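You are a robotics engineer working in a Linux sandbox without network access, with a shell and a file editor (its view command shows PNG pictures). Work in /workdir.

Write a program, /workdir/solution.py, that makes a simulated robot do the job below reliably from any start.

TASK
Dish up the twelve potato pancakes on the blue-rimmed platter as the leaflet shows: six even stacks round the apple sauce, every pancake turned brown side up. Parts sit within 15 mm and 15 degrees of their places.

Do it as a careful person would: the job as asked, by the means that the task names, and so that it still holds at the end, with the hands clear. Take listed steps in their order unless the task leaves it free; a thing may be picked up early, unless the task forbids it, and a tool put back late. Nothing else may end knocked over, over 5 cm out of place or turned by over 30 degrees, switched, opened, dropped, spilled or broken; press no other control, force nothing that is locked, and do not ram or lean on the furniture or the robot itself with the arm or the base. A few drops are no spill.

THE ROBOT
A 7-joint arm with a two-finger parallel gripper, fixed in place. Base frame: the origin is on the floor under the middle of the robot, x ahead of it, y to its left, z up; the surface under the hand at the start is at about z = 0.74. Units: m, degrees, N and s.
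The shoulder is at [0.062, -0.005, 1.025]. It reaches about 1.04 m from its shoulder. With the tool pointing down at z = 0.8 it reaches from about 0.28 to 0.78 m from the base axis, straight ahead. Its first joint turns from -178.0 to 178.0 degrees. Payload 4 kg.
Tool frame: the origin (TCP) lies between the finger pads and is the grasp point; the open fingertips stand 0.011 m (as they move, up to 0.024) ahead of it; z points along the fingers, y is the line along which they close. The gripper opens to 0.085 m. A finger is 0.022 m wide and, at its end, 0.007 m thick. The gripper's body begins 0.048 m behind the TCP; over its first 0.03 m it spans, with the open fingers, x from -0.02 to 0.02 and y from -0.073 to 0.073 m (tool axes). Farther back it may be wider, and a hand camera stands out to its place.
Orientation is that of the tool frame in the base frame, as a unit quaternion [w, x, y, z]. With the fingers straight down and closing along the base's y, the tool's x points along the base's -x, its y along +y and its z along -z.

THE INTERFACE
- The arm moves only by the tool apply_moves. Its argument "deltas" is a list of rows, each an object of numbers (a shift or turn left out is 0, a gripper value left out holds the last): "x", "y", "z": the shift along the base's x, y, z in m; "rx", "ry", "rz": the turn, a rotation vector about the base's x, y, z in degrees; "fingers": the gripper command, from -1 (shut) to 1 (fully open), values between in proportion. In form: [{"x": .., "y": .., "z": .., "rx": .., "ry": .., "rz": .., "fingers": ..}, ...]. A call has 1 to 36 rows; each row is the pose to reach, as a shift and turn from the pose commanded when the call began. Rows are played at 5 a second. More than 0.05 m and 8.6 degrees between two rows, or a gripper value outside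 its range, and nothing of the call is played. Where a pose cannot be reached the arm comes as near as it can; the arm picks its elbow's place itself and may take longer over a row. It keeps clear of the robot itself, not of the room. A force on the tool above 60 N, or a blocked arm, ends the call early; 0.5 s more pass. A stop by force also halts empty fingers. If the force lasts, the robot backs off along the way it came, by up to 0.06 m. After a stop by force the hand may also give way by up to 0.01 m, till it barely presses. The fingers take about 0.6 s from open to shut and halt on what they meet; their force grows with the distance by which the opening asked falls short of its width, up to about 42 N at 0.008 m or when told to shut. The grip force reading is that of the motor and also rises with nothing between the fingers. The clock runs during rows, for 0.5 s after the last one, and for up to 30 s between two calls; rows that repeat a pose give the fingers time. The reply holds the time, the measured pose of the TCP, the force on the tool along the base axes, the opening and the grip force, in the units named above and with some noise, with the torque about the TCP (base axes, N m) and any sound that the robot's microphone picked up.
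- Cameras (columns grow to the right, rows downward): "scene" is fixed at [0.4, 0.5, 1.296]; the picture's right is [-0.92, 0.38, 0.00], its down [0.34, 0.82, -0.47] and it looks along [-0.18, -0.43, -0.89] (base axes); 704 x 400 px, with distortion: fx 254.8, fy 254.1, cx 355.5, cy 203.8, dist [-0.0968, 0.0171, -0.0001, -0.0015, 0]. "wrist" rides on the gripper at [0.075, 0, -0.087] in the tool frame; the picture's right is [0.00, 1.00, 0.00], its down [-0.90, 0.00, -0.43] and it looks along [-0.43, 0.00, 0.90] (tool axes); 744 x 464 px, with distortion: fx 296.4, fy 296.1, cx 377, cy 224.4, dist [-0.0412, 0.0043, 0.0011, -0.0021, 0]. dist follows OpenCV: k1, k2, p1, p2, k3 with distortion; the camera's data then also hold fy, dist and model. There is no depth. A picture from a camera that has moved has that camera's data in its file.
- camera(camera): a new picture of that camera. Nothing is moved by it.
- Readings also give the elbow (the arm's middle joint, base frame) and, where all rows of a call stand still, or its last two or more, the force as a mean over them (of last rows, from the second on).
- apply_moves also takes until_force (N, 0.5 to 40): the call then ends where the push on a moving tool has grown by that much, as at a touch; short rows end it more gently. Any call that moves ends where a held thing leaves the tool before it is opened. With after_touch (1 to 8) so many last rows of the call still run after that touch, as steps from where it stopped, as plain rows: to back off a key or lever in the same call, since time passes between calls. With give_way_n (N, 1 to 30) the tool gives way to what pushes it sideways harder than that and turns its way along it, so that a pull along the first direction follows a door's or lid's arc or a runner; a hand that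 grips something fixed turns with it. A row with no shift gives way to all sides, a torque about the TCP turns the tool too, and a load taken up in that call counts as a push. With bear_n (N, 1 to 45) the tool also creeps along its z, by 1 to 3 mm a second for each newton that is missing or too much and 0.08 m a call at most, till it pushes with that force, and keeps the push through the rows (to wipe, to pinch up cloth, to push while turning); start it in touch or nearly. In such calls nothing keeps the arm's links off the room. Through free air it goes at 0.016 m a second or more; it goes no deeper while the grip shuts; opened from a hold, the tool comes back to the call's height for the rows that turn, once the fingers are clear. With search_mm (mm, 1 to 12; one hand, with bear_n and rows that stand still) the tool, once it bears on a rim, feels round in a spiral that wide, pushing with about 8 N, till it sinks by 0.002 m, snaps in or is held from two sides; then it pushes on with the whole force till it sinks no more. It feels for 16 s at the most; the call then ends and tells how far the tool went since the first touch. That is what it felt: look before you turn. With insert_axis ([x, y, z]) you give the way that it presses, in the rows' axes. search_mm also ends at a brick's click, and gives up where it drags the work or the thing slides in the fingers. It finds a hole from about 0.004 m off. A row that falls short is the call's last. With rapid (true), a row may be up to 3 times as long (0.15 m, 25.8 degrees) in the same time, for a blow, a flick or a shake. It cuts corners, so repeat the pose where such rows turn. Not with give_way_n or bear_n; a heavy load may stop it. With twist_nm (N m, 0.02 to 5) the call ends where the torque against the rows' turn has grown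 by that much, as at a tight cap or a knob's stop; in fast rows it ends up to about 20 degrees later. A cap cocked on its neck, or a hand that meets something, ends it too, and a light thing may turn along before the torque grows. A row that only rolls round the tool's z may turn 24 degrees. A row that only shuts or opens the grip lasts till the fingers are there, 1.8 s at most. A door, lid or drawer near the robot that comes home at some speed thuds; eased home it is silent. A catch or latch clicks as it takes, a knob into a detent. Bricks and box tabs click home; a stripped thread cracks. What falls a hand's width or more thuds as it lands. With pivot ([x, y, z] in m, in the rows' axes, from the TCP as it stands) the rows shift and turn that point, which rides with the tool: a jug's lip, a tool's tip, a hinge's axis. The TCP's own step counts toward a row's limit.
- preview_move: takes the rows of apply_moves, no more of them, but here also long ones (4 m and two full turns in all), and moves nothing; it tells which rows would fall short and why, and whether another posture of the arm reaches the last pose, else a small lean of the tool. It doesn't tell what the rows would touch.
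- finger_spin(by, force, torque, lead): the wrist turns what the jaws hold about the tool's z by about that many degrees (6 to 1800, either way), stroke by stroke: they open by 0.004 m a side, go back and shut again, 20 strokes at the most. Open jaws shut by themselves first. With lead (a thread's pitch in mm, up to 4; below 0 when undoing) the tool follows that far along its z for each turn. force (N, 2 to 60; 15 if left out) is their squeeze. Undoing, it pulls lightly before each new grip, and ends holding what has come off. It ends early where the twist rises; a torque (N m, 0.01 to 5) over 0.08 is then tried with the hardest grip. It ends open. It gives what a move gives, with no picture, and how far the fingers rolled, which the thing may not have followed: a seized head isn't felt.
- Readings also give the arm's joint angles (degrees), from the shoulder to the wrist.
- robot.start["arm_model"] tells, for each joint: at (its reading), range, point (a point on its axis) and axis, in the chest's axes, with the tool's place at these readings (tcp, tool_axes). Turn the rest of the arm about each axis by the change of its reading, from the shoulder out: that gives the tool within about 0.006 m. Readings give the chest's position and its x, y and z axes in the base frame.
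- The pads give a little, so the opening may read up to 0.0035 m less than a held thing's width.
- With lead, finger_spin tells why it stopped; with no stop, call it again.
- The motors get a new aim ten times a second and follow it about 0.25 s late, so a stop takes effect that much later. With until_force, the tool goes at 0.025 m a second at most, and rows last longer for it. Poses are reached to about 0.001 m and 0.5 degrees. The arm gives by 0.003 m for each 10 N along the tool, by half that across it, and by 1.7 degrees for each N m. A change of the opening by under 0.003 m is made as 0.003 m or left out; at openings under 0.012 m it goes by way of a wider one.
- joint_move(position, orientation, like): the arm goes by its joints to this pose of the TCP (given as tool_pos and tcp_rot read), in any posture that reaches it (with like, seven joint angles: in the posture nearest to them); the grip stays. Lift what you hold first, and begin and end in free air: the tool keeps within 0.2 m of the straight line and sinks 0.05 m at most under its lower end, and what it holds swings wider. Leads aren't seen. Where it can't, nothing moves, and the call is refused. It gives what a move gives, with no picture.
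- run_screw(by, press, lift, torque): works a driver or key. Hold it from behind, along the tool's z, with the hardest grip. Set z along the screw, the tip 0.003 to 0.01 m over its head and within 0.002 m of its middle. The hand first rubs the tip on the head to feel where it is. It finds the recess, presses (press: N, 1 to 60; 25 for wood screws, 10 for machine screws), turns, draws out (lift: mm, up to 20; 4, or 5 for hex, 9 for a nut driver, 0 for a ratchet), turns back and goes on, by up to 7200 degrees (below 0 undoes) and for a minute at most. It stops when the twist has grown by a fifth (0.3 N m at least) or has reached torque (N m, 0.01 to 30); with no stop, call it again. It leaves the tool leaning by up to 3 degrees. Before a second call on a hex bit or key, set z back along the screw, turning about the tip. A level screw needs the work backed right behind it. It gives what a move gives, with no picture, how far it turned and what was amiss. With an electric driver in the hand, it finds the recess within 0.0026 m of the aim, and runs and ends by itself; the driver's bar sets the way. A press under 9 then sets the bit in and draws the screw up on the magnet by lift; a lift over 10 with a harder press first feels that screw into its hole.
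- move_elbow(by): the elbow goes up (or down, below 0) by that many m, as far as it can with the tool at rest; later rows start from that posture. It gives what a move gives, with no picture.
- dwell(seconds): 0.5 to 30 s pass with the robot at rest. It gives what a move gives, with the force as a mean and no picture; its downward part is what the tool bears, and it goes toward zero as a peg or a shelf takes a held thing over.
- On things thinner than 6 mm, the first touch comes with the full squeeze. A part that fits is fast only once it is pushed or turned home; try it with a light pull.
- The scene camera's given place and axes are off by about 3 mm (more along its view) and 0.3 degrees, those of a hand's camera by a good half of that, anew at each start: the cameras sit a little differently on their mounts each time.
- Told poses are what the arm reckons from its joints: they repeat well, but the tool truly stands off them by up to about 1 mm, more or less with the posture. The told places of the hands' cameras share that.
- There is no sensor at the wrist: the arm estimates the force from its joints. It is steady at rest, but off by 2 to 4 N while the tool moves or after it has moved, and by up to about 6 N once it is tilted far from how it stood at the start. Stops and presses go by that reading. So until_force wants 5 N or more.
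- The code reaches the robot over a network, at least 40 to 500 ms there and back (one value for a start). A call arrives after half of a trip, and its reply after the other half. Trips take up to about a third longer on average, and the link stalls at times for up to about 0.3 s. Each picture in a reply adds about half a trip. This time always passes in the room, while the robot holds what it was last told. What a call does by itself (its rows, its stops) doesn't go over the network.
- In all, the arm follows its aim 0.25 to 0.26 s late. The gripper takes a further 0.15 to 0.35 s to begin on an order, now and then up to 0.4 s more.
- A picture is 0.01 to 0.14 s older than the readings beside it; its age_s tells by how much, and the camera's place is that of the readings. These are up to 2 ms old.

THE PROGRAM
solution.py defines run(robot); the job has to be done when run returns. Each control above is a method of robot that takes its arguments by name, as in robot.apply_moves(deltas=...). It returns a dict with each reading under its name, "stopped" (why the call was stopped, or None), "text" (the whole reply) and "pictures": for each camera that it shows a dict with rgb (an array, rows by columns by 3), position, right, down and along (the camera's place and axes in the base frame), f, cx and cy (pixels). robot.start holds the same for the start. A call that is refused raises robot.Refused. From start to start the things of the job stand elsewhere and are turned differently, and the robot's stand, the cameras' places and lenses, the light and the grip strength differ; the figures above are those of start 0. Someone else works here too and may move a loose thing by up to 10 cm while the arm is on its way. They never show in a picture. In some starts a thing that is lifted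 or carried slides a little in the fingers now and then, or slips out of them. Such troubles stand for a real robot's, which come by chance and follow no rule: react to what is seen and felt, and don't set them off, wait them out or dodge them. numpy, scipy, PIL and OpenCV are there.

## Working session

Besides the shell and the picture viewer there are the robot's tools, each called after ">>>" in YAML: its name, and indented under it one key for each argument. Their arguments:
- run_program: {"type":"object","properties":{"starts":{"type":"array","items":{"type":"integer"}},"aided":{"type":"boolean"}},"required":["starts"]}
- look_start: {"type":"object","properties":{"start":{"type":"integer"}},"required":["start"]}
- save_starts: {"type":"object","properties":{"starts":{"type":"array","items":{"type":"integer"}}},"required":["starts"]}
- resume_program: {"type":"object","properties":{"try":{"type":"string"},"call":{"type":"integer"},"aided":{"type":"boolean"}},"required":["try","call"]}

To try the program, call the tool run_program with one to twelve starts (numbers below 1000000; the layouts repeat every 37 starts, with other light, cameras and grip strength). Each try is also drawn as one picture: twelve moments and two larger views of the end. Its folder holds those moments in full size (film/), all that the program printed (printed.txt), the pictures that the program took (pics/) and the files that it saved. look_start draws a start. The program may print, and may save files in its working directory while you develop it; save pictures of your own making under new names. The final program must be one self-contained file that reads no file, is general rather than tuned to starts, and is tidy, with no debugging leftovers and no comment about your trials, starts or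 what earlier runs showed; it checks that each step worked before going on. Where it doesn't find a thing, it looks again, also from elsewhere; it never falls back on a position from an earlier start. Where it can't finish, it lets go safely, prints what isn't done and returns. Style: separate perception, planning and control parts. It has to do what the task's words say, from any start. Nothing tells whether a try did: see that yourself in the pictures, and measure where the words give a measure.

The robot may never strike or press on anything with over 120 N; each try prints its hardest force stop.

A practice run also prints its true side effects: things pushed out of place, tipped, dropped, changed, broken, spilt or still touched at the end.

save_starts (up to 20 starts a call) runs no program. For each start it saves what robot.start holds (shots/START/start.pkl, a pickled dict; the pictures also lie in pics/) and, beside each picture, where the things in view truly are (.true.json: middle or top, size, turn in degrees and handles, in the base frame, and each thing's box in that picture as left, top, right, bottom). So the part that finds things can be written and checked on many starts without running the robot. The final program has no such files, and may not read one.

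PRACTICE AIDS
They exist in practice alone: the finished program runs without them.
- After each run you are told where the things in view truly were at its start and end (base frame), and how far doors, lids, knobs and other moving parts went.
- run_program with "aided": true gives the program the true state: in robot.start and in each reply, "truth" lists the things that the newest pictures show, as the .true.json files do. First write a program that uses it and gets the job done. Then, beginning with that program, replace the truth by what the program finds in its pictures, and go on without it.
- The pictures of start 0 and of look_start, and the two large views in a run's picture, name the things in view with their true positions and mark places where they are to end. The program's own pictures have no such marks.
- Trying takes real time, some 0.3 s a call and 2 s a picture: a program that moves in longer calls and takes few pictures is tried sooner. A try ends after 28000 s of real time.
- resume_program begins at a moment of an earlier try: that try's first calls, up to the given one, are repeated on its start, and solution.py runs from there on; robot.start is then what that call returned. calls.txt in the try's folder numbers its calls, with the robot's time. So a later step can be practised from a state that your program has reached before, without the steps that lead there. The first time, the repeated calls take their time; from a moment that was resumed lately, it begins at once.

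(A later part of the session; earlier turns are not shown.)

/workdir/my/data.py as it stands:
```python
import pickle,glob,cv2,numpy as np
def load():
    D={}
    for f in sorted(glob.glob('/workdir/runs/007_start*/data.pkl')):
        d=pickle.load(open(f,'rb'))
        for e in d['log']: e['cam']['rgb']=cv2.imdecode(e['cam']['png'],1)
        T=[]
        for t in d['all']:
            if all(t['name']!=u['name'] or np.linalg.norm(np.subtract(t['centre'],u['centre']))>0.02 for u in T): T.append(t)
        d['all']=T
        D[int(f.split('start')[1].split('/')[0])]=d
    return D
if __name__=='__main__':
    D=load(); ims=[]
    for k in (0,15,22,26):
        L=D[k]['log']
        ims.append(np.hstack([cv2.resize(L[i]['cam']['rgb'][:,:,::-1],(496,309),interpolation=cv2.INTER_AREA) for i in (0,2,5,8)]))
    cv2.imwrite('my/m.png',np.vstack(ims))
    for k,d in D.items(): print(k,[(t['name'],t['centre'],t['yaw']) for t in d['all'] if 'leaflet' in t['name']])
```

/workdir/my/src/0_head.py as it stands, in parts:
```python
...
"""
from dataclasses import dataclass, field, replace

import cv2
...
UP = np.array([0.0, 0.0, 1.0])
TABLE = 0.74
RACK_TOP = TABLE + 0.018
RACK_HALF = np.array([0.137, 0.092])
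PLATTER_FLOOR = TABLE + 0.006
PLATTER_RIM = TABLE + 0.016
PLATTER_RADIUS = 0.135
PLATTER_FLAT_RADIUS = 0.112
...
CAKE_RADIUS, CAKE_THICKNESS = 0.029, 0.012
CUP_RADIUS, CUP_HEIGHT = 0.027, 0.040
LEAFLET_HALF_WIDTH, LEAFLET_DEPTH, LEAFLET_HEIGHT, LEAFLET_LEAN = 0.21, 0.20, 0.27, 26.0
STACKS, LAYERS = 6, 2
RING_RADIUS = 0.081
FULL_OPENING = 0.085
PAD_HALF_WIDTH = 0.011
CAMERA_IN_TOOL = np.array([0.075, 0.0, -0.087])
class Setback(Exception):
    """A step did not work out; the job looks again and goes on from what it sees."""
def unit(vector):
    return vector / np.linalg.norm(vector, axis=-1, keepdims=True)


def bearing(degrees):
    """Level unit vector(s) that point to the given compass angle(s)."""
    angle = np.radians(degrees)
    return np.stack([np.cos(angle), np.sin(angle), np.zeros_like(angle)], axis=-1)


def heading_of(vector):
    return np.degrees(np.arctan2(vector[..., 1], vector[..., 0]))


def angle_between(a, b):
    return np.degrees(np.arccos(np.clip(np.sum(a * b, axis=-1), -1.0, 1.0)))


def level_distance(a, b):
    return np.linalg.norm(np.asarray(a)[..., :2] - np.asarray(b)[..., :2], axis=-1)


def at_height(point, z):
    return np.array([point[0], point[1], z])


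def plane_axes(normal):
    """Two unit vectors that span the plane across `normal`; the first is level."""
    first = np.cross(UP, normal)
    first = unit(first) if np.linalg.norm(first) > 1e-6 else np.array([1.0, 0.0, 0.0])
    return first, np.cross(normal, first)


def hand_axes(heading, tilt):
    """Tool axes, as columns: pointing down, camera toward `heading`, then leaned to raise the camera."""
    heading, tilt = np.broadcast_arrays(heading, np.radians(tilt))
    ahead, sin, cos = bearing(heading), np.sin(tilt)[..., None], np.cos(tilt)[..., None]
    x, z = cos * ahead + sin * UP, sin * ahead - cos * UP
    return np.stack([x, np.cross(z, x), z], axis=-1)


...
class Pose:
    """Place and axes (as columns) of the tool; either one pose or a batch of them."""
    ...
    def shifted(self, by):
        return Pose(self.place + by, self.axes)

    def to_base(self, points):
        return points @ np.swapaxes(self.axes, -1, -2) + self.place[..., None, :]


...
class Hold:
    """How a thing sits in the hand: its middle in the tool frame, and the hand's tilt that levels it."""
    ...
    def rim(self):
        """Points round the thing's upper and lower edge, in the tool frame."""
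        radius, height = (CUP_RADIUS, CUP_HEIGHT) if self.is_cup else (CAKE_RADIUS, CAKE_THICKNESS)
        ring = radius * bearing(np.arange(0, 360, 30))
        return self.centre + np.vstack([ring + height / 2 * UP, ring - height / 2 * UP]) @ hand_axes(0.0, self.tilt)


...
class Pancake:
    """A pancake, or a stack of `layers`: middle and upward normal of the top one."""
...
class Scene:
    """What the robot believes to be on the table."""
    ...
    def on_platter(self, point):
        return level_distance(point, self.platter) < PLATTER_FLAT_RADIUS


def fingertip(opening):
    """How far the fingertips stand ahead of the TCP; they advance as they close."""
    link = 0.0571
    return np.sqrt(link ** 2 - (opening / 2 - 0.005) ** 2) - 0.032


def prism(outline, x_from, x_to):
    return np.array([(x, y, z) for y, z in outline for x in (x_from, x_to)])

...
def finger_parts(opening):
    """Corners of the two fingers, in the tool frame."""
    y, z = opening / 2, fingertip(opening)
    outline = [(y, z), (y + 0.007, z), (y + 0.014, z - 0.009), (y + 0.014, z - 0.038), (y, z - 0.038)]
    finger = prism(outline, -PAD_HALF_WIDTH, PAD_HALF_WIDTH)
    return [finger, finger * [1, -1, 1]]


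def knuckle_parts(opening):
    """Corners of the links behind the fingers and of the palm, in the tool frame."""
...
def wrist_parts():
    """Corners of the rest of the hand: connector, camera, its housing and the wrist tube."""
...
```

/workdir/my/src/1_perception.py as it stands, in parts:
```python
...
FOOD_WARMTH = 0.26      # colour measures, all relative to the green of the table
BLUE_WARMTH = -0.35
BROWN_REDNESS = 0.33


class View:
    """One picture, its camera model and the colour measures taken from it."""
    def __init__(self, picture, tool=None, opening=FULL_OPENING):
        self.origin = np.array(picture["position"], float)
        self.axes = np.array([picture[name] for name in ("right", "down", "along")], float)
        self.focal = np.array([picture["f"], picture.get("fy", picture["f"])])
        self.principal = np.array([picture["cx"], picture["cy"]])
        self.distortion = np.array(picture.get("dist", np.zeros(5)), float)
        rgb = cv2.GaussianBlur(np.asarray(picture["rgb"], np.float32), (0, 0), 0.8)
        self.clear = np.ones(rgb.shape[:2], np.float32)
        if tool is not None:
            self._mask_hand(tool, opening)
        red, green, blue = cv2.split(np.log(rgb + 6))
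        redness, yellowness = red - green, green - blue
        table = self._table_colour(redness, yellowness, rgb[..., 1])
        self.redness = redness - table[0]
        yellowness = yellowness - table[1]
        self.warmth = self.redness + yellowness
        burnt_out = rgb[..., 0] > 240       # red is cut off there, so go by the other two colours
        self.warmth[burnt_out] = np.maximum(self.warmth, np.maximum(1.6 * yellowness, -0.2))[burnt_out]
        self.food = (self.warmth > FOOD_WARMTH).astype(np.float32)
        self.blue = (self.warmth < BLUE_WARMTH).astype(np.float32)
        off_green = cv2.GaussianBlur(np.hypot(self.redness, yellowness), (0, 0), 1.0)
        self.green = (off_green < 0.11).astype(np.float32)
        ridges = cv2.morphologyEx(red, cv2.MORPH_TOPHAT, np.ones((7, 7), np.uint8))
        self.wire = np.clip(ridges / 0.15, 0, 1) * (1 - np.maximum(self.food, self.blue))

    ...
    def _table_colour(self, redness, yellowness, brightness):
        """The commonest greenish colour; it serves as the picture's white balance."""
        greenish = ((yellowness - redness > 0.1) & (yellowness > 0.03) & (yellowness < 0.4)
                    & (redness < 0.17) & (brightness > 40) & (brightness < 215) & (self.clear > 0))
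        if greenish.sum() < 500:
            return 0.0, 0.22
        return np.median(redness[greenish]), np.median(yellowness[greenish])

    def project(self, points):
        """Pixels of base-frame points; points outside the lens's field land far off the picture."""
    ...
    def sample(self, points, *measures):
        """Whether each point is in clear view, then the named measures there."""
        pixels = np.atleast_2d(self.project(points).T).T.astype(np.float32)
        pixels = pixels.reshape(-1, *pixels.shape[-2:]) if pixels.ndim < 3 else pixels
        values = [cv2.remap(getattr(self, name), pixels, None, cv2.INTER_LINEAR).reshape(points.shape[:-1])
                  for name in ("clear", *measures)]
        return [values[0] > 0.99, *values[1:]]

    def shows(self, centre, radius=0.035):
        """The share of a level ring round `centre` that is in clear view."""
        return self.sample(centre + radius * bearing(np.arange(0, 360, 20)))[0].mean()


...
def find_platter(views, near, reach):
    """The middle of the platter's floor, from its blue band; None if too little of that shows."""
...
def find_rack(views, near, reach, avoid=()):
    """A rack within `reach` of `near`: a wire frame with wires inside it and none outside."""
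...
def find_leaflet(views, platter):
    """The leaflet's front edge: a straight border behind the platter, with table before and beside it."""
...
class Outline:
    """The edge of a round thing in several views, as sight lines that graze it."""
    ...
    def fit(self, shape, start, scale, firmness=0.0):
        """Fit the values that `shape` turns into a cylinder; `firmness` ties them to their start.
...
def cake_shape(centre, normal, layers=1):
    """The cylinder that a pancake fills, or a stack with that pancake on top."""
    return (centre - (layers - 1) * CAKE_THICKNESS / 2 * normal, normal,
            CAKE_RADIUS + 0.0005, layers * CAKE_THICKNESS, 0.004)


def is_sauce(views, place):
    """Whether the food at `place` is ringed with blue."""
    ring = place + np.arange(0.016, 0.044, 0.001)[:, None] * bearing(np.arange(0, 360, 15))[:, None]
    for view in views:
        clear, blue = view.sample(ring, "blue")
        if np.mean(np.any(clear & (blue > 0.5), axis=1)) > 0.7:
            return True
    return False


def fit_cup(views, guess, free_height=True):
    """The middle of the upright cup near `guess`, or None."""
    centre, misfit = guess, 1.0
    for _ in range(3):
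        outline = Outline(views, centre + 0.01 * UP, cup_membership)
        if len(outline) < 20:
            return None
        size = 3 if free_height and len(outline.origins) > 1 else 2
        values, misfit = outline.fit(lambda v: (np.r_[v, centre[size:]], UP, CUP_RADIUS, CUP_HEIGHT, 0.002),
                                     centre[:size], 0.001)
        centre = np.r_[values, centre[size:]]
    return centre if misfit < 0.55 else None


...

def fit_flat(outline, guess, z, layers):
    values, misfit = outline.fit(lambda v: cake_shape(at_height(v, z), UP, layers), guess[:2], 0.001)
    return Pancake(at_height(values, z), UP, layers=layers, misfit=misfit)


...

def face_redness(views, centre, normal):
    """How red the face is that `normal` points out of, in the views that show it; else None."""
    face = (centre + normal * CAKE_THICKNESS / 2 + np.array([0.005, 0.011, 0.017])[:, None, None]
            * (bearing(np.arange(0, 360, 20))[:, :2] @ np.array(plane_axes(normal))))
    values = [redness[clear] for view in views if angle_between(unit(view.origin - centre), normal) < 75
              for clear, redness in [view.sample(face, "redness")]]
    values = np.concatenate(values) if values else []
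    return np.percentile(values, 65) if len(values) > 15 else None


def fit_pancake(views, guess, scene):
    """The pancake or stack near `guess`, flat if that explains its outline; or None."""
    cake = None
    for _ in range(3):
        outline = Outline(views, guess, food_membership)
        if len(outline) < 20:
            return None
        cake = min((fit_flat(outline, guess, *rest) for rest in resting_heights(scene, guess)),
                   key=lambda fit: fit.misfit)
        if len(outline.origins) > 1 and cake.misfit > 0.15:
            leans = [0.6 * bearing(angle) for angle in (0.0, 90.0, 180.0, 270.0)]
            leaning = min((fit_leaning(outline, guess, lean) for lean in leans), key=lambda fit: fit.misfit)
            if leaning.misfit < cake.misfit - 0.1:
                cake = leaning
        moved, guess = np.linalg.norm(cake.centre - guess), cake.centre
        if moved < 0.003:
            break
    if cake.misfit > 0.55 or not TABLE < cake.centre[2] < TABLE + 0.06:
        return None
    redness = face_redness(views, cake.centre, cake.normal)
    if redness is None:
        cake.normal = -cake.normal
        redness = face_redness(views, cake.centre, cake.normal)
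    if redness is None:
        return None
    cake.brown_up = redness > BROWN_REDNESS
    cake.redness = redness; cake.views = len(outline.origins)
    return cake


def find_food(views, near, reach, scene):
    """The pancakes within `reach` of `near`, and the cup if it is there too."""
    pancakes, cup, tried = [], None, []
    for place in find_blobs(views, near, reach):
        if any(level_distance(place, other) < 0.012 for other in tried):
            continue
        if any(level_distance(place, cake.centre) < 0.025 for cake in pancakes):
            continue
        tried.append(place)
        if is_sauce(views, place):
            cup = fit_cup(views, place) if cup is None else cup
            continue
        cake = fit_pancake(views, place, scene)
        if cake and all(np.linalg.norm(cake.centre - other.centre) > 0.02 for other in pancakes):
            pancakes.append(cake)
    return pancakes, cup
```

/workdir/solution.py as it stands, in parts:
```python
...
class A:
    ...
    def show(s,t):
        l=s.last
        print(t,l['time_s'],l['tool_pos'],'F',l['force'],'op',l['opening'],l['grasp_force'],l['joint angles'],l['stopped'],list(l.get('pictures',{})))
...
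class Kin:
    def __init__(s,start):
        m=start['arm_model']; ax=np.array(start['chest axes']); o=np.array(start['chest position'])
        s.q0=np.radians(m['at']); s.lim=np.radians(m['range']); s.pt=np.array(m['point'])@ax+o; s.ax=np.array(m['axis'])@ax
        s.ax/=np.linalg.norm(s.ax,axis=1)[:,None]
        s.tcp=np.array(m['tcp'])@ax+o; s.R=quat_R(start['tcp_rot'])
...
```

View /workdir/my/m.png

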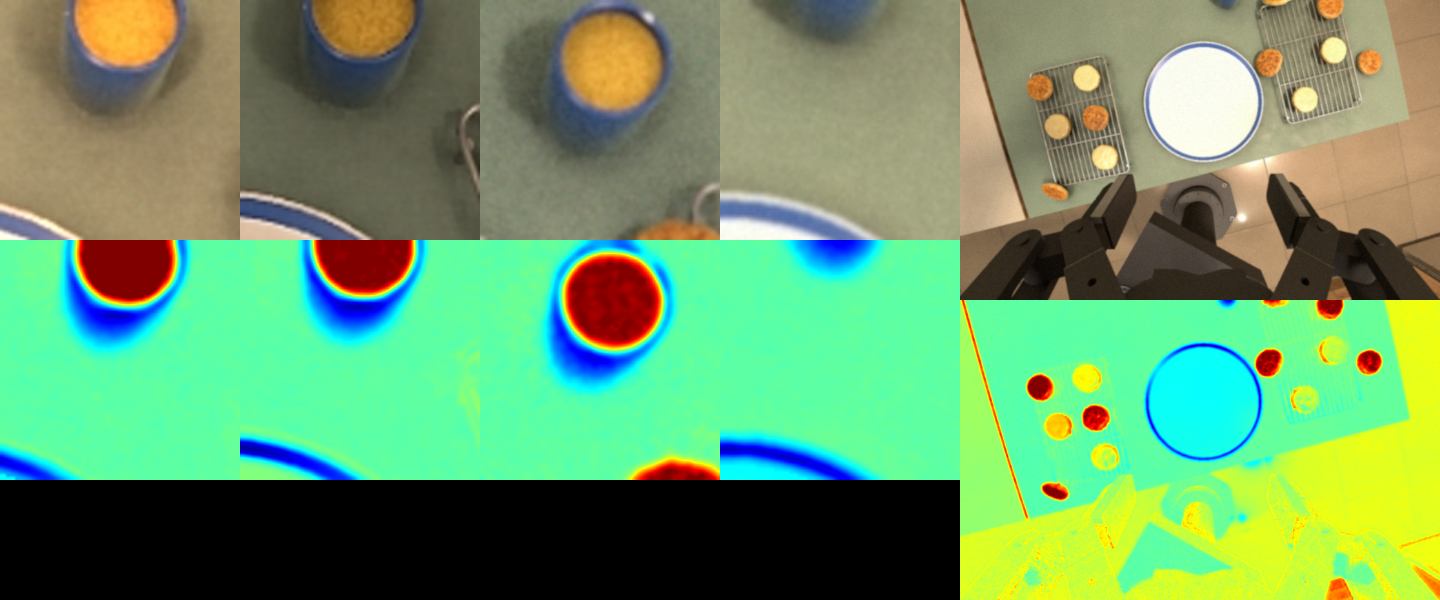

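```bash
cd /workdir && cat > my/col2.py <<'EOF'
import sys,glob,json,pickle; sys.path.insert(0,'/workdir/my')
from data import load
exec(open('my/src/0_head.py').read()+open('my/src/1_perception.py').read())
np.set_printoptions(precision=2,suppress=True,linewidth=200)
D=load(); items=[]
for k,d in D.items():
    for e in d['log']: items.append((k,e['cam'],Pose(e['p'],e['R']),d['all']))
for n in range(37):
    s=pickle.load(open(f'shots/{n}/start.pkl','rb')); j=json.load(open(f'shots/{n}/pics/000_wrist.true.json')); j=j if isinstance(j,list) else j['things']
    items.append((100+n,s['pictures']['wrist'],Pose(np.array(s['tool_pos']),Rotation.from_quat(np.roll(s['tcp_rot'],-1)).as_matrix()),j))
R=[]
for k,cam,pose,T in items:
    v=View(cam,pose); rgb=cv2.GaussianBlur(np.asarray(cam['rgb'],np.float32),(0,0),0.8)
    v.R,v.G,v.B=cv2.split(rgb); L=np.log(rgb+6); tb=v._table_colour(L[...,0]-L[...,1],L[...,1]-L[...,2],rgb[...,1])
    for t in T:
        c=np.array(t['centre'])
        if 'fried' in t['name'] and t['tilt'] in (0,180): kind=0 if t['tilt'] else 1; pts=c+0.006*UP+np.array([.005,.011,.017])[:,None,None]*bearing(np.arange(0,360,30))
        elif t['name']=='round platter': kind=2; pts=at_height(c,0.746)+np.array([.02,.05,.075])[:,None,None]*bearing(np.arange(0,360,30))
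        elif 'sauce cup' in t['name']: kind=3; pts=c+0.014*UP+np.array([.004,.008,.012])[:,None,None]*bearing(np.arange(0,360,30))
        else: continue
        ok,r,g,b=v.sample(pts,'R','G','B')
        if ok.mean()>0.99: R.append([k,kind,np.median(r),np.median(g),np.median(b),*tb])
R=np.array(R); np.save('my/col.npy',R)
L=np.log(R[:,2:5]+6); red=L[:,0]-L[:,1]; yel=L[:,1]-L[:,2]; ts=R[:,5]+R[:,6]
sh=np.clip((R[:,2]-200)/50,0,1)
for name,w in (('plain',red+yel-ts),('fade1',red+yel-ts*(1-sh)),('fade.6',red+yel-ts*(1-.6*sh)),('lift.15',red+yel-ts+.15*sh),('red',red-R[:,5]),('yel',yel-R[:,6]),('R',R[:,2]),('ts',ts)):
    print(name,*[np.percentile(w[R[:,1]==i],[0,3,50,97,100]) for i in range(4)])
w=red+yel-ts
print(R[R[:,1]==0][np.argsort(w[R[:,1]==0])[:6]]); print(R[R[:,1]==2][np.argsort(-w[R[:,1]==2])[:6]]); print(R[R[:,1]==1][np.argsort((red-R[:,5])[R[:,1]==1])[:4]])
EOF
python3 my/col2.py
```

```text
plain [0.02 0.13 0.43 0.47 0.48] [0.43 0.57 1.13 1.22 1.25] [-0.21 -0.18  0.08  0.11  0.12] [0.72 0.97 1.12 1.17 1.17]
fade1 [0.25 0.35 0.51 0.69 0.78] [0.43 0.7  1.14 1.42 1.5 ] [0.02 0.05 0.17 0.3  0.49] [0.95 1.09 1.16 1.47 1.5 ]
fade.6 [0.16 0.26 0.47 0.58 0.62] [0.43 0.69 1.14 1.31 1.37] [-0.07 -0.04  0.12  0.21  0.32] [0.86 1.08 1.15 1.31 1.33]
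lift.15 [0.17 0.28 0.48 0.59 0.61] [0.43 0.64 1.14 1.26 1.3 ] [-0.06 -0.03  0.14  0.22  0.23] [0.87 1.08 1.15 1.25 1.29]
red [-0.08 -0.    0.2   0.22  0.22] [0.29 0.38 0.51 0.54 0.56] [-0.12 -0.01  0.12  0.16  0.16] [0.14 0.22 0.34 0.35 0.35]
yel [0.02 0.11 0.24 0.26 0.27] [0.09 0.19 0.62 0.69 0.72] [-0.21 -0.18 -0.05 -0.04 -0.04] [0.58 0.74 0.78 0.82 0.83]
R [154.81 168.93 230.77 254.57 254.79] [113.36 135.07 179.92 249.59 254.2 ] [171.48 188.24 242.65 254.84 254.85] [154.96 165.14 206.3  253.91 254.39]
ts [0.06 0.08 0.2  0.42 0.42] [0.06 0.08 0.2  0.42 0.42] [0.08 0.1  0.21 0.42 0.42] [0.06 0.08 0.18 0.41 0.42]
[[ 26.     0.   254.31 254.56 196.62  -0.     0.23]
 [ 15.     0.   253.8  242.87 160.02   0.12   0.3 ]
 [ 26.     0.   254.26 254.24 189.69  -0.     0.24]
 [ 15.     0.   253.86 238.5  155.78   0.12   0.3 ]
 [ 26.     0.   254.23 254.14 188.77  -0.     0.23]
 [ 26.     0.   254.27 254.48 187.34  -0.     0.23]]
[[118.     2.   216.18 185.36 155.29  -0.01   0.21]
 [107.     2.   183.3  157.92 128.12  -0.01   0.24]
 [ 22.     2.   228.36 200.68 168.59  -0.03   0.21]
 [130.     2.   198.13 172.24 142.17  -0.02   0.23]
 [101.     2.   232.4  210.43 184.32  -0.05   0.17]
 [100.     2.   203.32 179.05 147.08  -0.03   0.24]]
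[[115.     1.   252.88 164.53 102.59   0.12   0.3 ]
 [ 15.     1.   252.03 161.3   97.37   0.12   0.3 ]
 [ 32.     1.   172.15 131.72 100.87  -0.08   0.16]
 [ 12.     1.   235.47 172.88 123.84  -0.06   0.22]]
```

```bash
cd /workdir && python3 - <<'EOF'
p=open('my/src/1_perception.py').read()
a=p.index("        self.redness = redness - table[0]"); b=p.index("        self.green = ")
p=p[:a]+'''        redness, yellowness = redness - table[0], yellowness - table[1]
        off_green = cv2.GaussianBlur(np.hypot(redness, yellowness), (0, 0), 1.0)
        red_cut_off, green_cut_off = cv2.split(np.clip((rgb[..., :2] - 238) / 12, 0, 1))
        self.redness = redness + red_cut_off * np.maximum(0.16 - redness, 0)
        self.yellowness = yellowness + green_cut_off * 0.12
        self.warmth = self.redness + self.yellowness
        self.food = (self.warmth > FOOD_WARMTH).astype(np.float32)
        self.blue = (self.warmth < BLUE_WARMTH).astype(np.float32)
'''+p[b:]
p=p.replace("BROWN_REDNESS = 0.33\n","BROWN_REDNESS = 0.29\nWORST_MISFIT = 0.45\n")
a=p.index("def is_sauce"); b=p.index("def fit_cup")
p=p[:a]+'''def is_sauce(views, place):
    """Whether the food at `place` is ringed with blue, or is deep yellow and has blue beside it."""
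    spokes = place + np.arange(0.004, 0.044, 0.001)[:, None] * bearing(np.arange(0, 360, 15))[:, None]
    for view in views:
        clear, blue, food, yellowness, redness = view.sample(spokes, "blue", "food", "yellowness", "redness")
        ringed = np.mean(np.any(clear & (blue > 0.5), axis=1))
        core = (clear & (food > 0.5))[:, :12]
        if ringed > 0.7 or (ringed > 0.1 and core.any() and np.median((yellowness - redness)[:, :12][core]) > 0.28):
            return True
    return False


def is_on_table(views, place):
    """Whether the table's green shows round `place`."""
    ring = place + np.array([0.04, 0.05, 0.06])[:, None, None] * bearing(np.arange(0, 360, 10))
    return any(np.mean(np.multiply(*view.sample(ring, "green"))) > 0.2 for view in views)


'''+p[b:]
a=p.index("def fit_cup"); b=p.index("def fit_flat")
p=p[:a]+'''def fit_cup(views, guess, scene):
    """The middle of the upright cup near `guess`, or None."""
    centre, misfit = guess, 1.0
    for _ in range(3):
        z = floors_at(scene, centre)[0] + CUP_HEIGHT / 2
        outline = Outline(views, at_height(centre, z + 0.01), cup_membership)
        if len(outline) < 20:
            return None
        values, misfit = outline.fit(lambda v: (at_height(v, z), UP, CUP_RADIUS, CUP_HEIGHT, 0.002), centre[:2], 0.001)
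        centre = at_height(values, z)
    return centre if misfit < 0.6 else None


def floors_at(scene, place):
    """The heights of what may bear a thing at `place`."""
    if scene.on_platter(place):
        return PLATTER_FLOOR + CAKE_THICKNESS * np.arange(3)
    return np.array([TABLE, RACK_TOP])


'''+p[b:]
a=p.index("def fit_flat"); b=p.index("def face_redness")
p=p[:a]+'''def fit_flat(outline, guess, scene):
    """The level pancake or stack that fits the outline best."""
    fits = []
    for index, floor in enumerate(floors_at(scene, guess)):
        z, layers = floor + CAKE_THICKNESS / 2, 1 + index * scene.on_platter(guess)
        values, misfit = outline.fit(lambda v: cake_shape(at_height(v, z), UP, layers), guess[:2], 0.001)
        fits.append(Pancake(at_height(values, z), UP, layers=layers, misfit=misfit))
    return min(fits, key=lambda fit: fit.misfit)


def fit_leaning(outline, guess, scene):
    """The freely turned pancake that fits the outline best, set down on a floor that is near enough."""
    def normal(values):
        return Rotation.from_rotvec([values[3], values[4], 0.0]).apply(UP)

    values, misfit = min((outline.fit(lambda v: cake_shape(v[:3], normal(v)), np.r_[guess, 0.6 * lean[:2]],
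                                      np.array([0.001, 0.001, 0.001, 0.04, 0.04]))
                          for lean in bearing(np.arange(0, 360, 90))), key=lambda fit: fit[1])
    cake = Pancake(values[:3], normal(values) * np.sign(normal(values)[2]), misfit=misfit)
    tilt = np.radians(cake.tilt)
    lowest = cake.centre[2] - (CAKE_RADIUS - 0.003) * np.sin(tilt) - 0.003 * np.cos(tilt) - 0.003
    rise = min(floors_at(scene, cake.centre) - lowest, key=abs)
    if abs(rise) < 0.008:
        sight = np.mean(outline.origins, axis=0) - cake.centre
        cake.centre = cake.centre + rise * sight / sight[2]
    return cake


'''+p[b:]
a=p.index("        cake = min((fit_flat"); b=p.index("        moved, guess")
p=p[:a]+'''        cake = fit_flat(outline, guess, scene)
        if len(outline.origins) > 1 and cake.misfit > 0.15:
            leaning = fit_leaning(outline, guess, scene)
            if leaning.tilt > 8 and leaning.misfit < cake.misfit - 0.1:
                cake = leaning
'''+p[b:]
p=p.replace("cake.misfit > 0.55 or","cake.misfit > WORST_MISFIT or")
p=p.replace("unit(view.origin - centre), normal) < 75","unit(view.origin - centre), normal) < 80")
p=p.replace('''            cup = fit_cup(views, place) if cup is None else cup
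            continue
        cake = fit_pancake(views, place, scene)
        if cake and all(np.linalg.norm(cake.centre - other.centre) > 0.02 for other in pancakes):
            pancakes.append(cake)
    return pancakes, cup
''','''            cup = fit_cup(views, place, scene) if cup is None else cup
        elif level_distance(place, scene.platter) < PLATTER_RADIUS + CAKE_RADIUS or is_on_table(views, place):
            cake = fit_pancake(views, place, scene)
            if cake and all(np.linalg.norm(cake.centre - other.centre) > 0.02 for other in pancakes):
                pancakes.append(cake)
    return [cake for cake in pancakes if cup is None or level_distance(cake.centre, cup) > CUP_RADIUS], cup


def lies_as_believed(view, thing):
    """Whether a close picture shows the pancake, or the cup, where it is believed to be."""
    if isinstance(thing, Pancake):
        centre, membership = thing.centre, food_membership
        def shape(place): return cake_shape(at_height(place, centre[2]), thing.normal, thing.layers)
    else:
        centre, membership = thing, cup_membership
        def shape(place): return at_height(place, centre[2]), UP, CUP_RADIUS, CUP_HEIGHT, 0.002
    outline = Outline([view], centre, membership)
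    if len(outline) < 10:
        return False
    place, misfit = outline.fit(shape, centre[:2], 0.001, firmness=0.3)
    return misfit < 0.65 and level_distance(place, centre) < 0.008


def fit_in_hand(view, tool, hold):
    """How a held pancake seems to differ from `hold`: shifts along the tool's x and z, and in tilt."""
    outline = Outline([view], tool.place + tool.axes @ hold.centre, food_membership)

    def shape(values):
        seen = slid(hold, values)
        return cake_shape(tool.place + tool.axes @ seen.centre, tool.axes @ seen.normal)

    if len(outline) < 16:
        return None
    values, misfit = outline.fit(shape, np.zeros(3), np.array([0.001, 0.001, 2.0]), firmness=0.3)
    return values if misfit < 0.6 else None


def slid(hold, by):
    return replace(hold, centre=hold.centre + [by[0], 0.0, by[1]], tilt=hold.tilt + by[2])
''')
open('my/src/1_perception.py','w').write(p)
EOF
python3 my/tp.py | grep -v "C \[.*mis 0.[01]"
```

```text
0 platter [ 1.1 -1.4] rack [ 3.1 -2.4] 0 rack [ 0.1 -2.4] 1 leaf [92.2 -8.3] -0 cup None 12 t 1.9 1.8
     cup [ 1.1 -0.3  0. ] 0
12 platter [-0.2 -0.7] rack [-0.2 -0.7] 0 rack [-0.2  1.3] 0 leaf [94.9 -1.9] 2 cup [2.1 1.9 0. ] 13 t 1.4 2.0
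     S [-27.1 121.8 -11.7] tilt 124/0 mis 0.39 red 0.39 v2
     cup [ 0.4 -1.2  0. ] 0
14 platter [-0.4  3.1] rack [-0.4  3.1] 0 rack [-1.4  2.1] 0 leaf [92.8 -3.2] 1 cup [2.9 6.9 0. ] 13 t 1.5 2.7
     S [ 76.7 174.1  -0.4] tilt 45/0 mis 0.40 red 0.37 v2
     cup [0.2 1.9 0. ] 0
15 platter [-3.  2.] rack [-3.  1.] 0 rack [-3.  4.] -1 leaf [93.5 -6. ] 1 cup [2.7 1.1 0. ] 13 t 1.3 2.4
     S [-105.3   66.8    2.4] tilt 123/180 mis 0.39 red 0.40 v2
     cup [-1.5  2.5  0. ] 0
     C [-2.3 -0.1  0. ] tilt 0/180 mis 0.22 red 0.16 v2
19 platter [2.9 1.7] rack [1.9 0.7] 0 rack [ 1.9 -0.3] 0 leaf [92.9 -1.8] 0 cup [7.6 1.8 0. ] 13 t 1.4 2.5
     S [ 63.6 150.2 -20.7] tilt 46/180 mis 0.36 red 0.38 v2
     cup [2.5 1.5 0. ] 0
22 platter [2.1 0.9] rack [ 1.1 -2.1] 0 rack [2.1 3.9] 0 leaf [90.1 -5.3] 1 cup [ 7.8 -2.8  0. ] 14 t 1.5 2.7
     S [166.3 162.9  -8.1] tilt 125/0 mis 0.39 red 0.40 v2
     S [-29.7 105.7  -7.1] tilt 124/0 mis 0.37 red 0.36 v2
     cup [1.5 0.  0. ] 0
26 platter [0.5 1.9] rack [-1.5  1.9] 0 rack [1.5 2.9] 0 leaf None cup None 11 t 1.3 2.9
     cup [-0.1  2.7  0. ] 0
31 platter [-2.6  4.1] rack [-5.6  3.1] 0 rack [-0.6  4.1] 1 leaf [ 92.5 -31.2] -1 cup None 13 t 1.3 2.7
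     S [-98.5 -52.6  -7.7] tilt 97/0 mis 0.38 red 0.22 v2
     cup [-1.1  3.3  0. ] 0
32 platter [0.4 1.7] rack [2.4 0.7] 0 rack [-1.6  3.7] 0 leaf [90.  -8.7] -0 cup [4.  6.1 0. ] 13 t 1.4 1.7
     S [ -6.7 148.9 -10.5] tilt 44/34 mis 0.34 red 0.33 v2
     cup [0.6 1.3 0. ] 0
5 platter [0.6 0.6] rack [ 1.6 -0.4] 0 rack [-0.4  0.6] 1 leaf [93.4 -5. ] -0 cup [ 3.9 -0.8  0. ] 13 t 1.3 1.8
     S [161.6  71.9  -6.7] tilt 124/31 mis 0.37 red 0.37 v2
     cup [ 2.6 -0.3  0. ] 0
```

```bash
cd /workdir && python3 - <<'EOF'
import sys; sys.path.insert(0,'/workdir/my')
from data import load
exec(open('my/src/0_head.py').read()+open('my/src/1_perception.py').read())
D=load()
def mk(e): return View(e['cam'],Pose(e['p'],e['R']),e['opening'])
ims=[]
for k in (12,14,22,32):
    d=D[k]; V=[mk(e) for e in d['log'][:3]]; sc=Scene(); sc.platter=find_platter(V,[0.45,0.1],0.5)
    P,cup=find_food(V,sc.platter,0.55,sc); im=d['log'][1]['cam']['rgb'][:,:,::-1].copy()
    for c in P:
        ring=V[1].project(c.centre+0.029*bearing(np.arange(0,360,20))[:,:2]@np.array(plane_axes(c.normal)))
        cv2.polylines(im,[ring.astype(np.int32)],True,(0,0,255) if c.misfit>0.3 else (255,0,0),1)
    ims.append(im)
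cv2.imwrite('my/m.png',np.vstack([np.hstack(ims[:2]),np.hstack(ims[2:])]))
EOF
```

```text
(no output)
```

View /workdir/my/m.png

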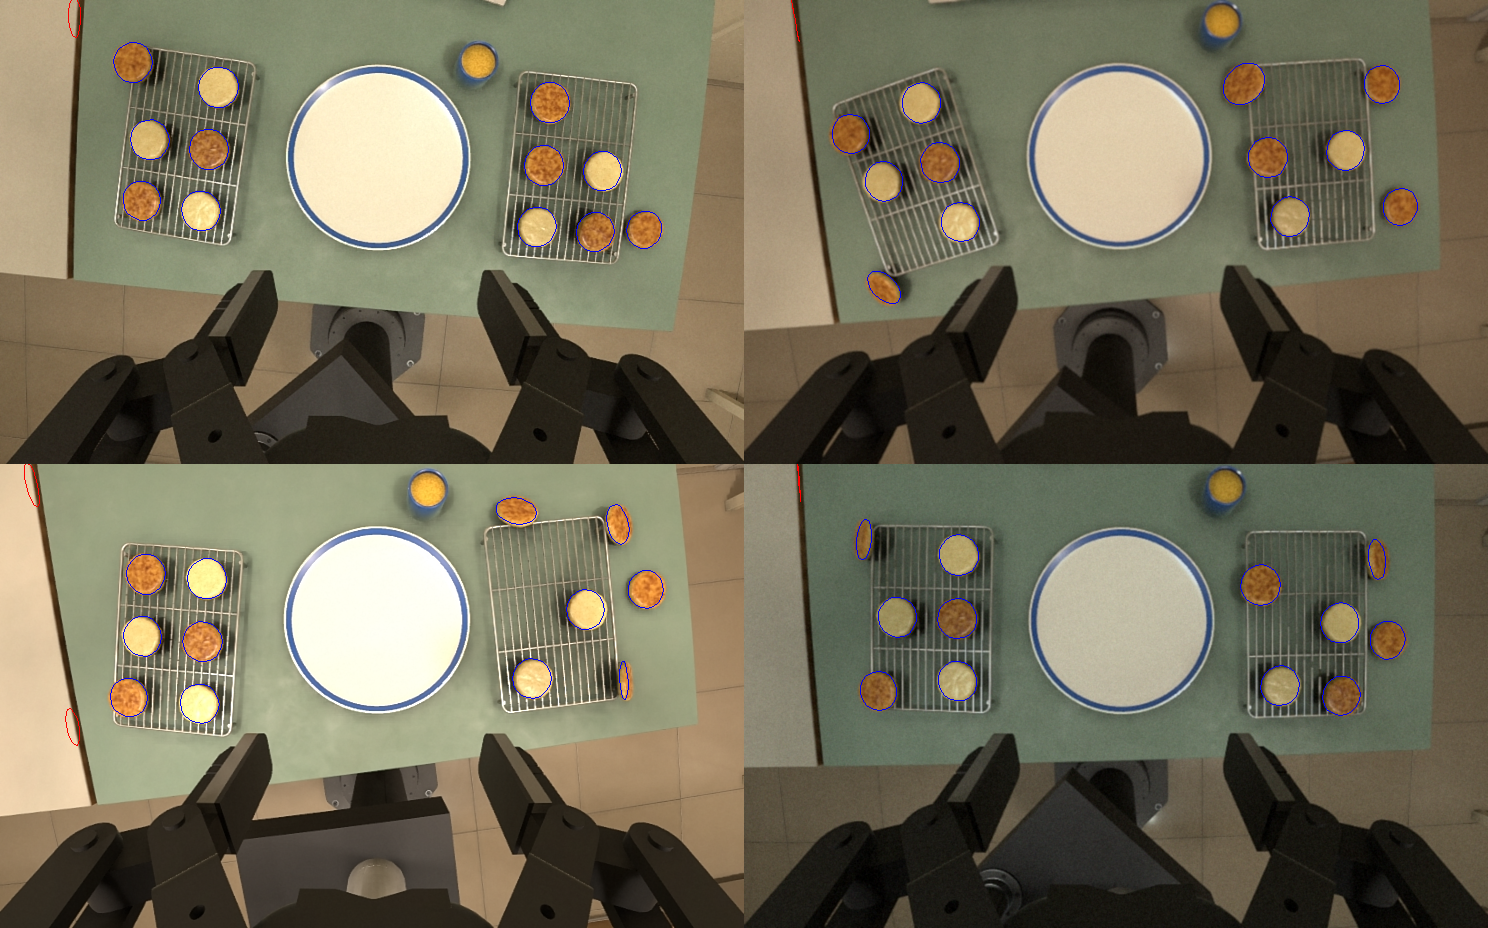

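```bash
cd /workdir && python3 - <<'EOF'
p=open('my/src/1_perception.py').read()
p=p.replace("        self.food = (self.warmth > FOOD_WARMTH).astype(np.float32)\n","        self.food = ((self.warmth > FOOD_WARMTH) & (rgb[..., 0] > 0.7 * table[2])).astype(np.float32)\n")
p=p.replace('''            return 0.0, 0.22
        return np.median(redness[greenish]), np.median(yellowness[greenish])''','''            return 0.0, 0.22, 100.0
        return [np.median(measure[greenish]) for measure in (redness, yellowness, brightness)]''')
open('my/src/1_perception.py','w').write(p)
EOF
cat > my/src/2_planning.py <<'EOF'

# ============================================================================
# Planning
# ============================================================================

APPROACH_OPENING = 0.072
RELEASE_OPENING = 0.070
CAKE_GRIP_OPENING = 0.0508
CUP_GRIP_OPENING = 0.052

CARRY_HEIGHT = TABLE + 0.078        # of a carried pancake's middle
CUP_CARRY_HEIGHT = TABLE + 0.08
RELEASE_GAP = 0.002
TURN_OVER = 114.0                   # well past upright, so that the pancake tips the right way
TIP_DISTANCE = 0.018                # it lands this much nearer to the wrist than it was let go
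PLACE_TOLERANCE = 0.008
HEADINGS = np.arange(0.0, 360.0, 10.0)


class Arm:
    """Kinematics.  Planned postures keep the third joint at zero, so that the elbow stays up."""

    def __init__(self, start):
        model = start["arm_model"]
        points = np.vstack([model["point"], model["tcp"]]) @ start["chest axes"] + start["chest position"]
        self.shoulder = at_height(points[0], points[1][2])
        self.upper, self.fore, self.hand = np.linalg.norm(np.diff(points[[1, 3, 5, 7]], axis=0), axis=1)
        self.limits = np.array(model["range"], float)

    def pose(self, posture):
        upper = Rotation.from_euler("ZY", posture[..., :2], degrees=True)
        fore = upper * Rotation.from_euler("ZY", posture[..., 2:4] * [-1, 1], degrees=True)
        hand = fore * Rotation.from_euler("ZYZ", posture[..., 4:] * [-1, 1, -1] + [0, 0, 180], degrees=True)
        place = self.shoulder + self.upper * upper.apply(UP) + self.fore * fore.apply(UP) + self.hand * hand.apply(UP)
        return Pose(place, hand.as_matrix())

    def postures(self, poses):
        """For n poses, the 2 n postures: first with the wrist bent one way, then the other way."""
        wrist = poses.place - self.hand * poses.axes[..., 2] - self.shoulder
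        stretch = (np.sum(wrist ** 2, axis=-1) - self.upper ** 2 - self.fore ** 2) / (2 * self.upper * self.fore)
        elbow = np.arccos(np.clip(stretch, -1, 1))
        lean = angle_between(unit(wrist), UP) - np.degrees(
            np.arctan2(self.fore * np.sin(elbow), self.upper + self.fore * np.cos(elbow)))
        base, elbow = heading_of(wrist), np.degrees(elbow)
        fore = Rotation.from_euler("ZY", np.c_[base, lean + elbow], degrees=True)
        rest = fore.inv().as_matrix() @ poses.axes
        one_way = np.c_[base, lean, 0 * base, elbow, -heading_of(rest[..., 2]),
                        angle_between(rest[..., 2], UP), heading_of(rest[:, 2])]
        other_way = one_way * [1, 1, 1, 1, 1, -1, 1] + [0, 0, 0, 0, 180, 0, 180]
        return (np.vstack([one_way, other_way]) + 180) % 360 - 180

    def strain(self, postures):
        """A cost that grows near joint limits and a straight wrist; infinite where too near a limit."""
        margin = np.minimum(postures - self.limits[:, 0], self.limits[:, 1] - postures)
        cost = (2 * np.exp(-margin / 10).sum(axis=-1) + np.exp(-(postures[..., 3] - 20) / 12)
                + 0.5 * np.exp(-np.abs(postures[..., 5]) / 10))
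        return np.where((margin.min(axis=-1) > 5) & (postures[..., 3] > 20), cost, np.inf)

    def brought_to(self, posture, place):
        """The posture with the same wrist angles whose tool comes nearest to `place`."""
        free = [0, 1, 3]
        low, high = self.limits[free, 0] + 6, self.limits[free, 1] - 6

        def changed(angles):
            result = posture.copy()
            result[free] = angles
            return result

        fit = least_squares(lambda angles: 1000 * (self.pose(changed(angles)).place - place),
                            np.clip(posture[free], low, high), bounds=(low, high), xtol=1e-4)
        return changed(fit.x)


def effort(one_posture, other_posture):
    """A cost for moving between postures."""
    return np.linalg.norm(one_posture - other_posture, axis=-1) / 200


def surface_points(parts, spacing):
    """The corners of convex parts, and points between them about `spacing` apart."""
    share = np.linspace(0, 1, 9)[:, None, None, None]
    between = np.vstack([(share * part[:, None] + (1 - share) * part).reshape(-1, 3) for part in parts])
    _, kept = np.unique(np.rint(between / spacing), axis=0, return_index=True)
    return np.vstack([*parts, between[kept]])


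@cache
def hand_points(*openings):
    """Points on the fingers, and on the rest of the hand, at all these openings."""
    fingers = surface_points([part for opening in openings for part in finger_parts(opening)], 0.008)
    knuckles = surface_points([part for opening in openings for part in knuckle_parts(opening)], 0.02)
    return fingers, np.vstack([knuckles, surface_points(wrist_parts(), 0.035)])


def outside(*excesses):
    """Signed distance from a solid, given by how far a point exceeds it in each direction."""
    excesses = np.array(excesses)
    return np.linalg.norm(np.maximum(excesses, 0), axis=0) + np.minimum(excesses.max(axis=0), 0)


def gaps_to_things(scene, poses, points):
    """For each thing in the scene (rows) and each pose (columns), the least distance of the tool's points."""
    points = poses.to_base(points)
    z = points[..., 2]
    gaps = [z - TABLE, points[..., 0] - 0.02]
    if scene.platter is not None:
        radial = level_distance(points, scene.platter)
        gaps.append(np.minimum(outside(radial - PLATTER_RADIUS, z - PLATTER_FLOOR),
                               outside(np.abs(radial - 0.126) - 0.01, z - PLATTER_RIM)))
    for rack in scene.racks:
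        gaps.append(outside(*np.moveaxis(np.abs(rack.local(points)) - RACK_HALF, -1, 0), z - RACK_TOP))
    if scene.cup is not None:
        gaps.append(outside(level_distance(points, scene.cup) - CUP_RADIUS, z - scene.cup[2] - CUP_HEIGHT / 2))
    if scene.leaflet is not None:
        behind, aside = np.moveaxis(scene.leaflet.local(points), -1, 0)
        lean = np.radians(LEAFLET_LEAN)
        gaps.append(outside((z - TABLE) * np.sin(lean) - behind * np.cos(lean), behind - LEAFLET_DEPTH,
                            np.abs(aside) - LEAFLET_HALF_WIDTH, z - TABLE - LEAFLET_HEIGHT) - 0.015)
    for cake in scene.pancakes:
        if level_distance(poses.place, cake.centre).min() < 0.25:
            offset = points - cake.centre
            axial = offset @ cake.normal
            radial = np.sqrt(np.maximum(np.sum(offset ** 2, axis=-1) - axial ** 2, 0))
            height = cake.layers * CAKE_THICKNESS
            gaps.append(outside(radial - CAKE_RADIUS, np.abs(axial + (height - CAKE_THICKNESS) / 2) - height / 2))
    return np.array([gap.min(axis=-1) for gap in gaps])


def crowding(scene, poses, openings):
    """A cost that grows as the hand comes near to things; infinite where it would touch."""
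    fingers, body = (gaps_to_things(scene, poses, points) for points in hand_points(*openings))
    cost = 3 * np.exp(-np.maximum(fingers, 0) / 0.004).sum(axis=0) + 3 * np.exp(-np.maximum(body, 0) / 0.007).sum(axis=0)
    return np.where((fingers.min(axis=0) > 0.0007) & (body.min(axis=0) > 0.005), cost, np.inf)


@dataclass
class Stop:
    """A pose at which the fingers close or open, the posture above it, and the cost of using it."""
    pose: Pose
    hover: np.ndarray
    cost: np.ndarray

    def __getitem__(self, index):
        return Stop(self.pose[index], self.hover[index], self.cost[index])


@dataclass
class Goal:
    """Places where a held thing may come to rest; with `wires`, it is to be turned over on a rack."""
    places: np.ndarray
    on_platter: bool
    wires: np.ndarray = None


def rated_stops(arm, scene, hold, centres, axes, openings, extra_cost=0.0):
    """The usable stops among those that put the held thing's middle at `centres` with these tool axes."""
    poses = Pose(centres - axes @ hold.centre, axes)
    rise = np.maximum((CUP_CARRY_HEIGHT if hold.is_cup else CARRY_HEIGHT) - centres[..., 2:], 0.045)
    low, hover = arm.postures(poses), arm.postures(poses.shifted(rise * UP))
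    cost = (arm.strain(low) + arm.strain(hover) + 2 * effort(low, hover)).reshape(2, -1) + extra_cost
    in_reach = np.isfinite(cost).any(axis=0)
    if in_reach.any():
        cost[:, in_reach] += crowding(scene, poses[in_reach], openings)
    usable = np.flatnonzero(np.isfinite(cost))
    return Stop(poses[usable % len(axes)], hover[usable], cost.ravel()[usable])


def cake_hold(tilt, depth):
    """The hold whose pads reach `depth` past the pancake's mid-plane and press across its middle."""
    sin, cos = np.sin(np.radians(abs(tilt))), np.cos(np.radians(tilt))
    half_chord = min(depth / max(sin, 1e-6), 2 * PAD_HALF_WIDTH) / 2
    return Hold(np.array([np.sign(tilt) * (half_chord - PAD_HALF_WIDTH), 0.0,
                          fingertip(0.053) - (depth - half_chord * sin) / cos]), tilt)


def grasp_stops(arm, scene, hold, centre, normal):
    first, second = plane_axes(normal)
    axes = np.c_[first, second, normal] @ hand_axes(HEADINGS, hold.tilt)
    return rated_stops(arm, scene, hold, centre, axes, (APPROACH_OPENING, 0.053))


def release_stops(arm, scene, hold, goal, gap=RELEASE_GAP):
    headings = np.tile(HEADINGS, len(goal.places))
    centres = np.repeat(goal.places, len(HEADINGS), axis=0) + gap * UP
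    tilt, extra_cost = hold.tilt, 0.0
    if goal.wires is not None:
        tilt = hold.tilt - np.sign(hold.tilt) * TURN_OVER
        centres += np.sign(tilt) * TIP_DISTANCE * bearing(headings) + 0.022 * UP
        along_wires = np.abs(np.sin(np.radians(headings - np.repeat(goal.wires, len(HEADINGS)))))
        extra_cost = 2.0 * (along_wires > 0.9)
    return rated_stops(arm, scene, hold, centres, hand_axes(headings, tilt), (RELEASE_OPENING, 0.053), extra_cost)


def plan_pick(arm, scene, posture, centre, normal, holds, goal, luck):
    """The cheapest (grasp, hold) that also allows a release at the goal, or None.

    `holds` are (hold, cost) pairs; `luck` gives costs to add, so that a retry differs.
    """
    best_cost, best = np.inf, None
    for hold, hold_cost in holds:
        grasps = grasp_stops(arm, scene, hold, centre, normal)
        releases = release_stops(arm, scene, hold, goal) if len(grasps.cost) else grasps
        if len(releases.cost):
            onward = np.min(releases.cost + effort(grasps.hover[:, None], releases.hover), axis=1)
            costs = hold_cost + grasps.cost + effort(posture, grasps.hover) / 2 + onward + luck(len(onward))
            if costs.min() < best_cost:
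                best_cost, best = costs.min(), (grasps[np.argmin(costs)], hold)
    return best


def plan_cup(arm, scene, posture, luck):
    """(grasp, hold, goal) that take the cup to the platter's middle, or None."""
    goal = Goal(np.array([scene.platter + CUP_HEIGHT / 2 * UP]), on_platter=True)
    holds = []
    for tilt in np.arange(0.0, 51.0, 10.0):
        hold = Hold(np.zeros(3), tilt, is_cup=True)
        holds.append((replace(hold, centre=np.array([0.0, 0.0, 0.008]) - 0.008 * hold.normal), tilt / 40))
    pick = plan_pick(arm, scene.without(scene.cup), posture, scene.cup, UP, holds, goal, luck)
    return pick and (*pick, goal)


def plan_pancake(arm, scene, posture, cake, luck):
    """(grasp, hold, goal): serve the pancake if possible, else turn it over, else move it; or None."""
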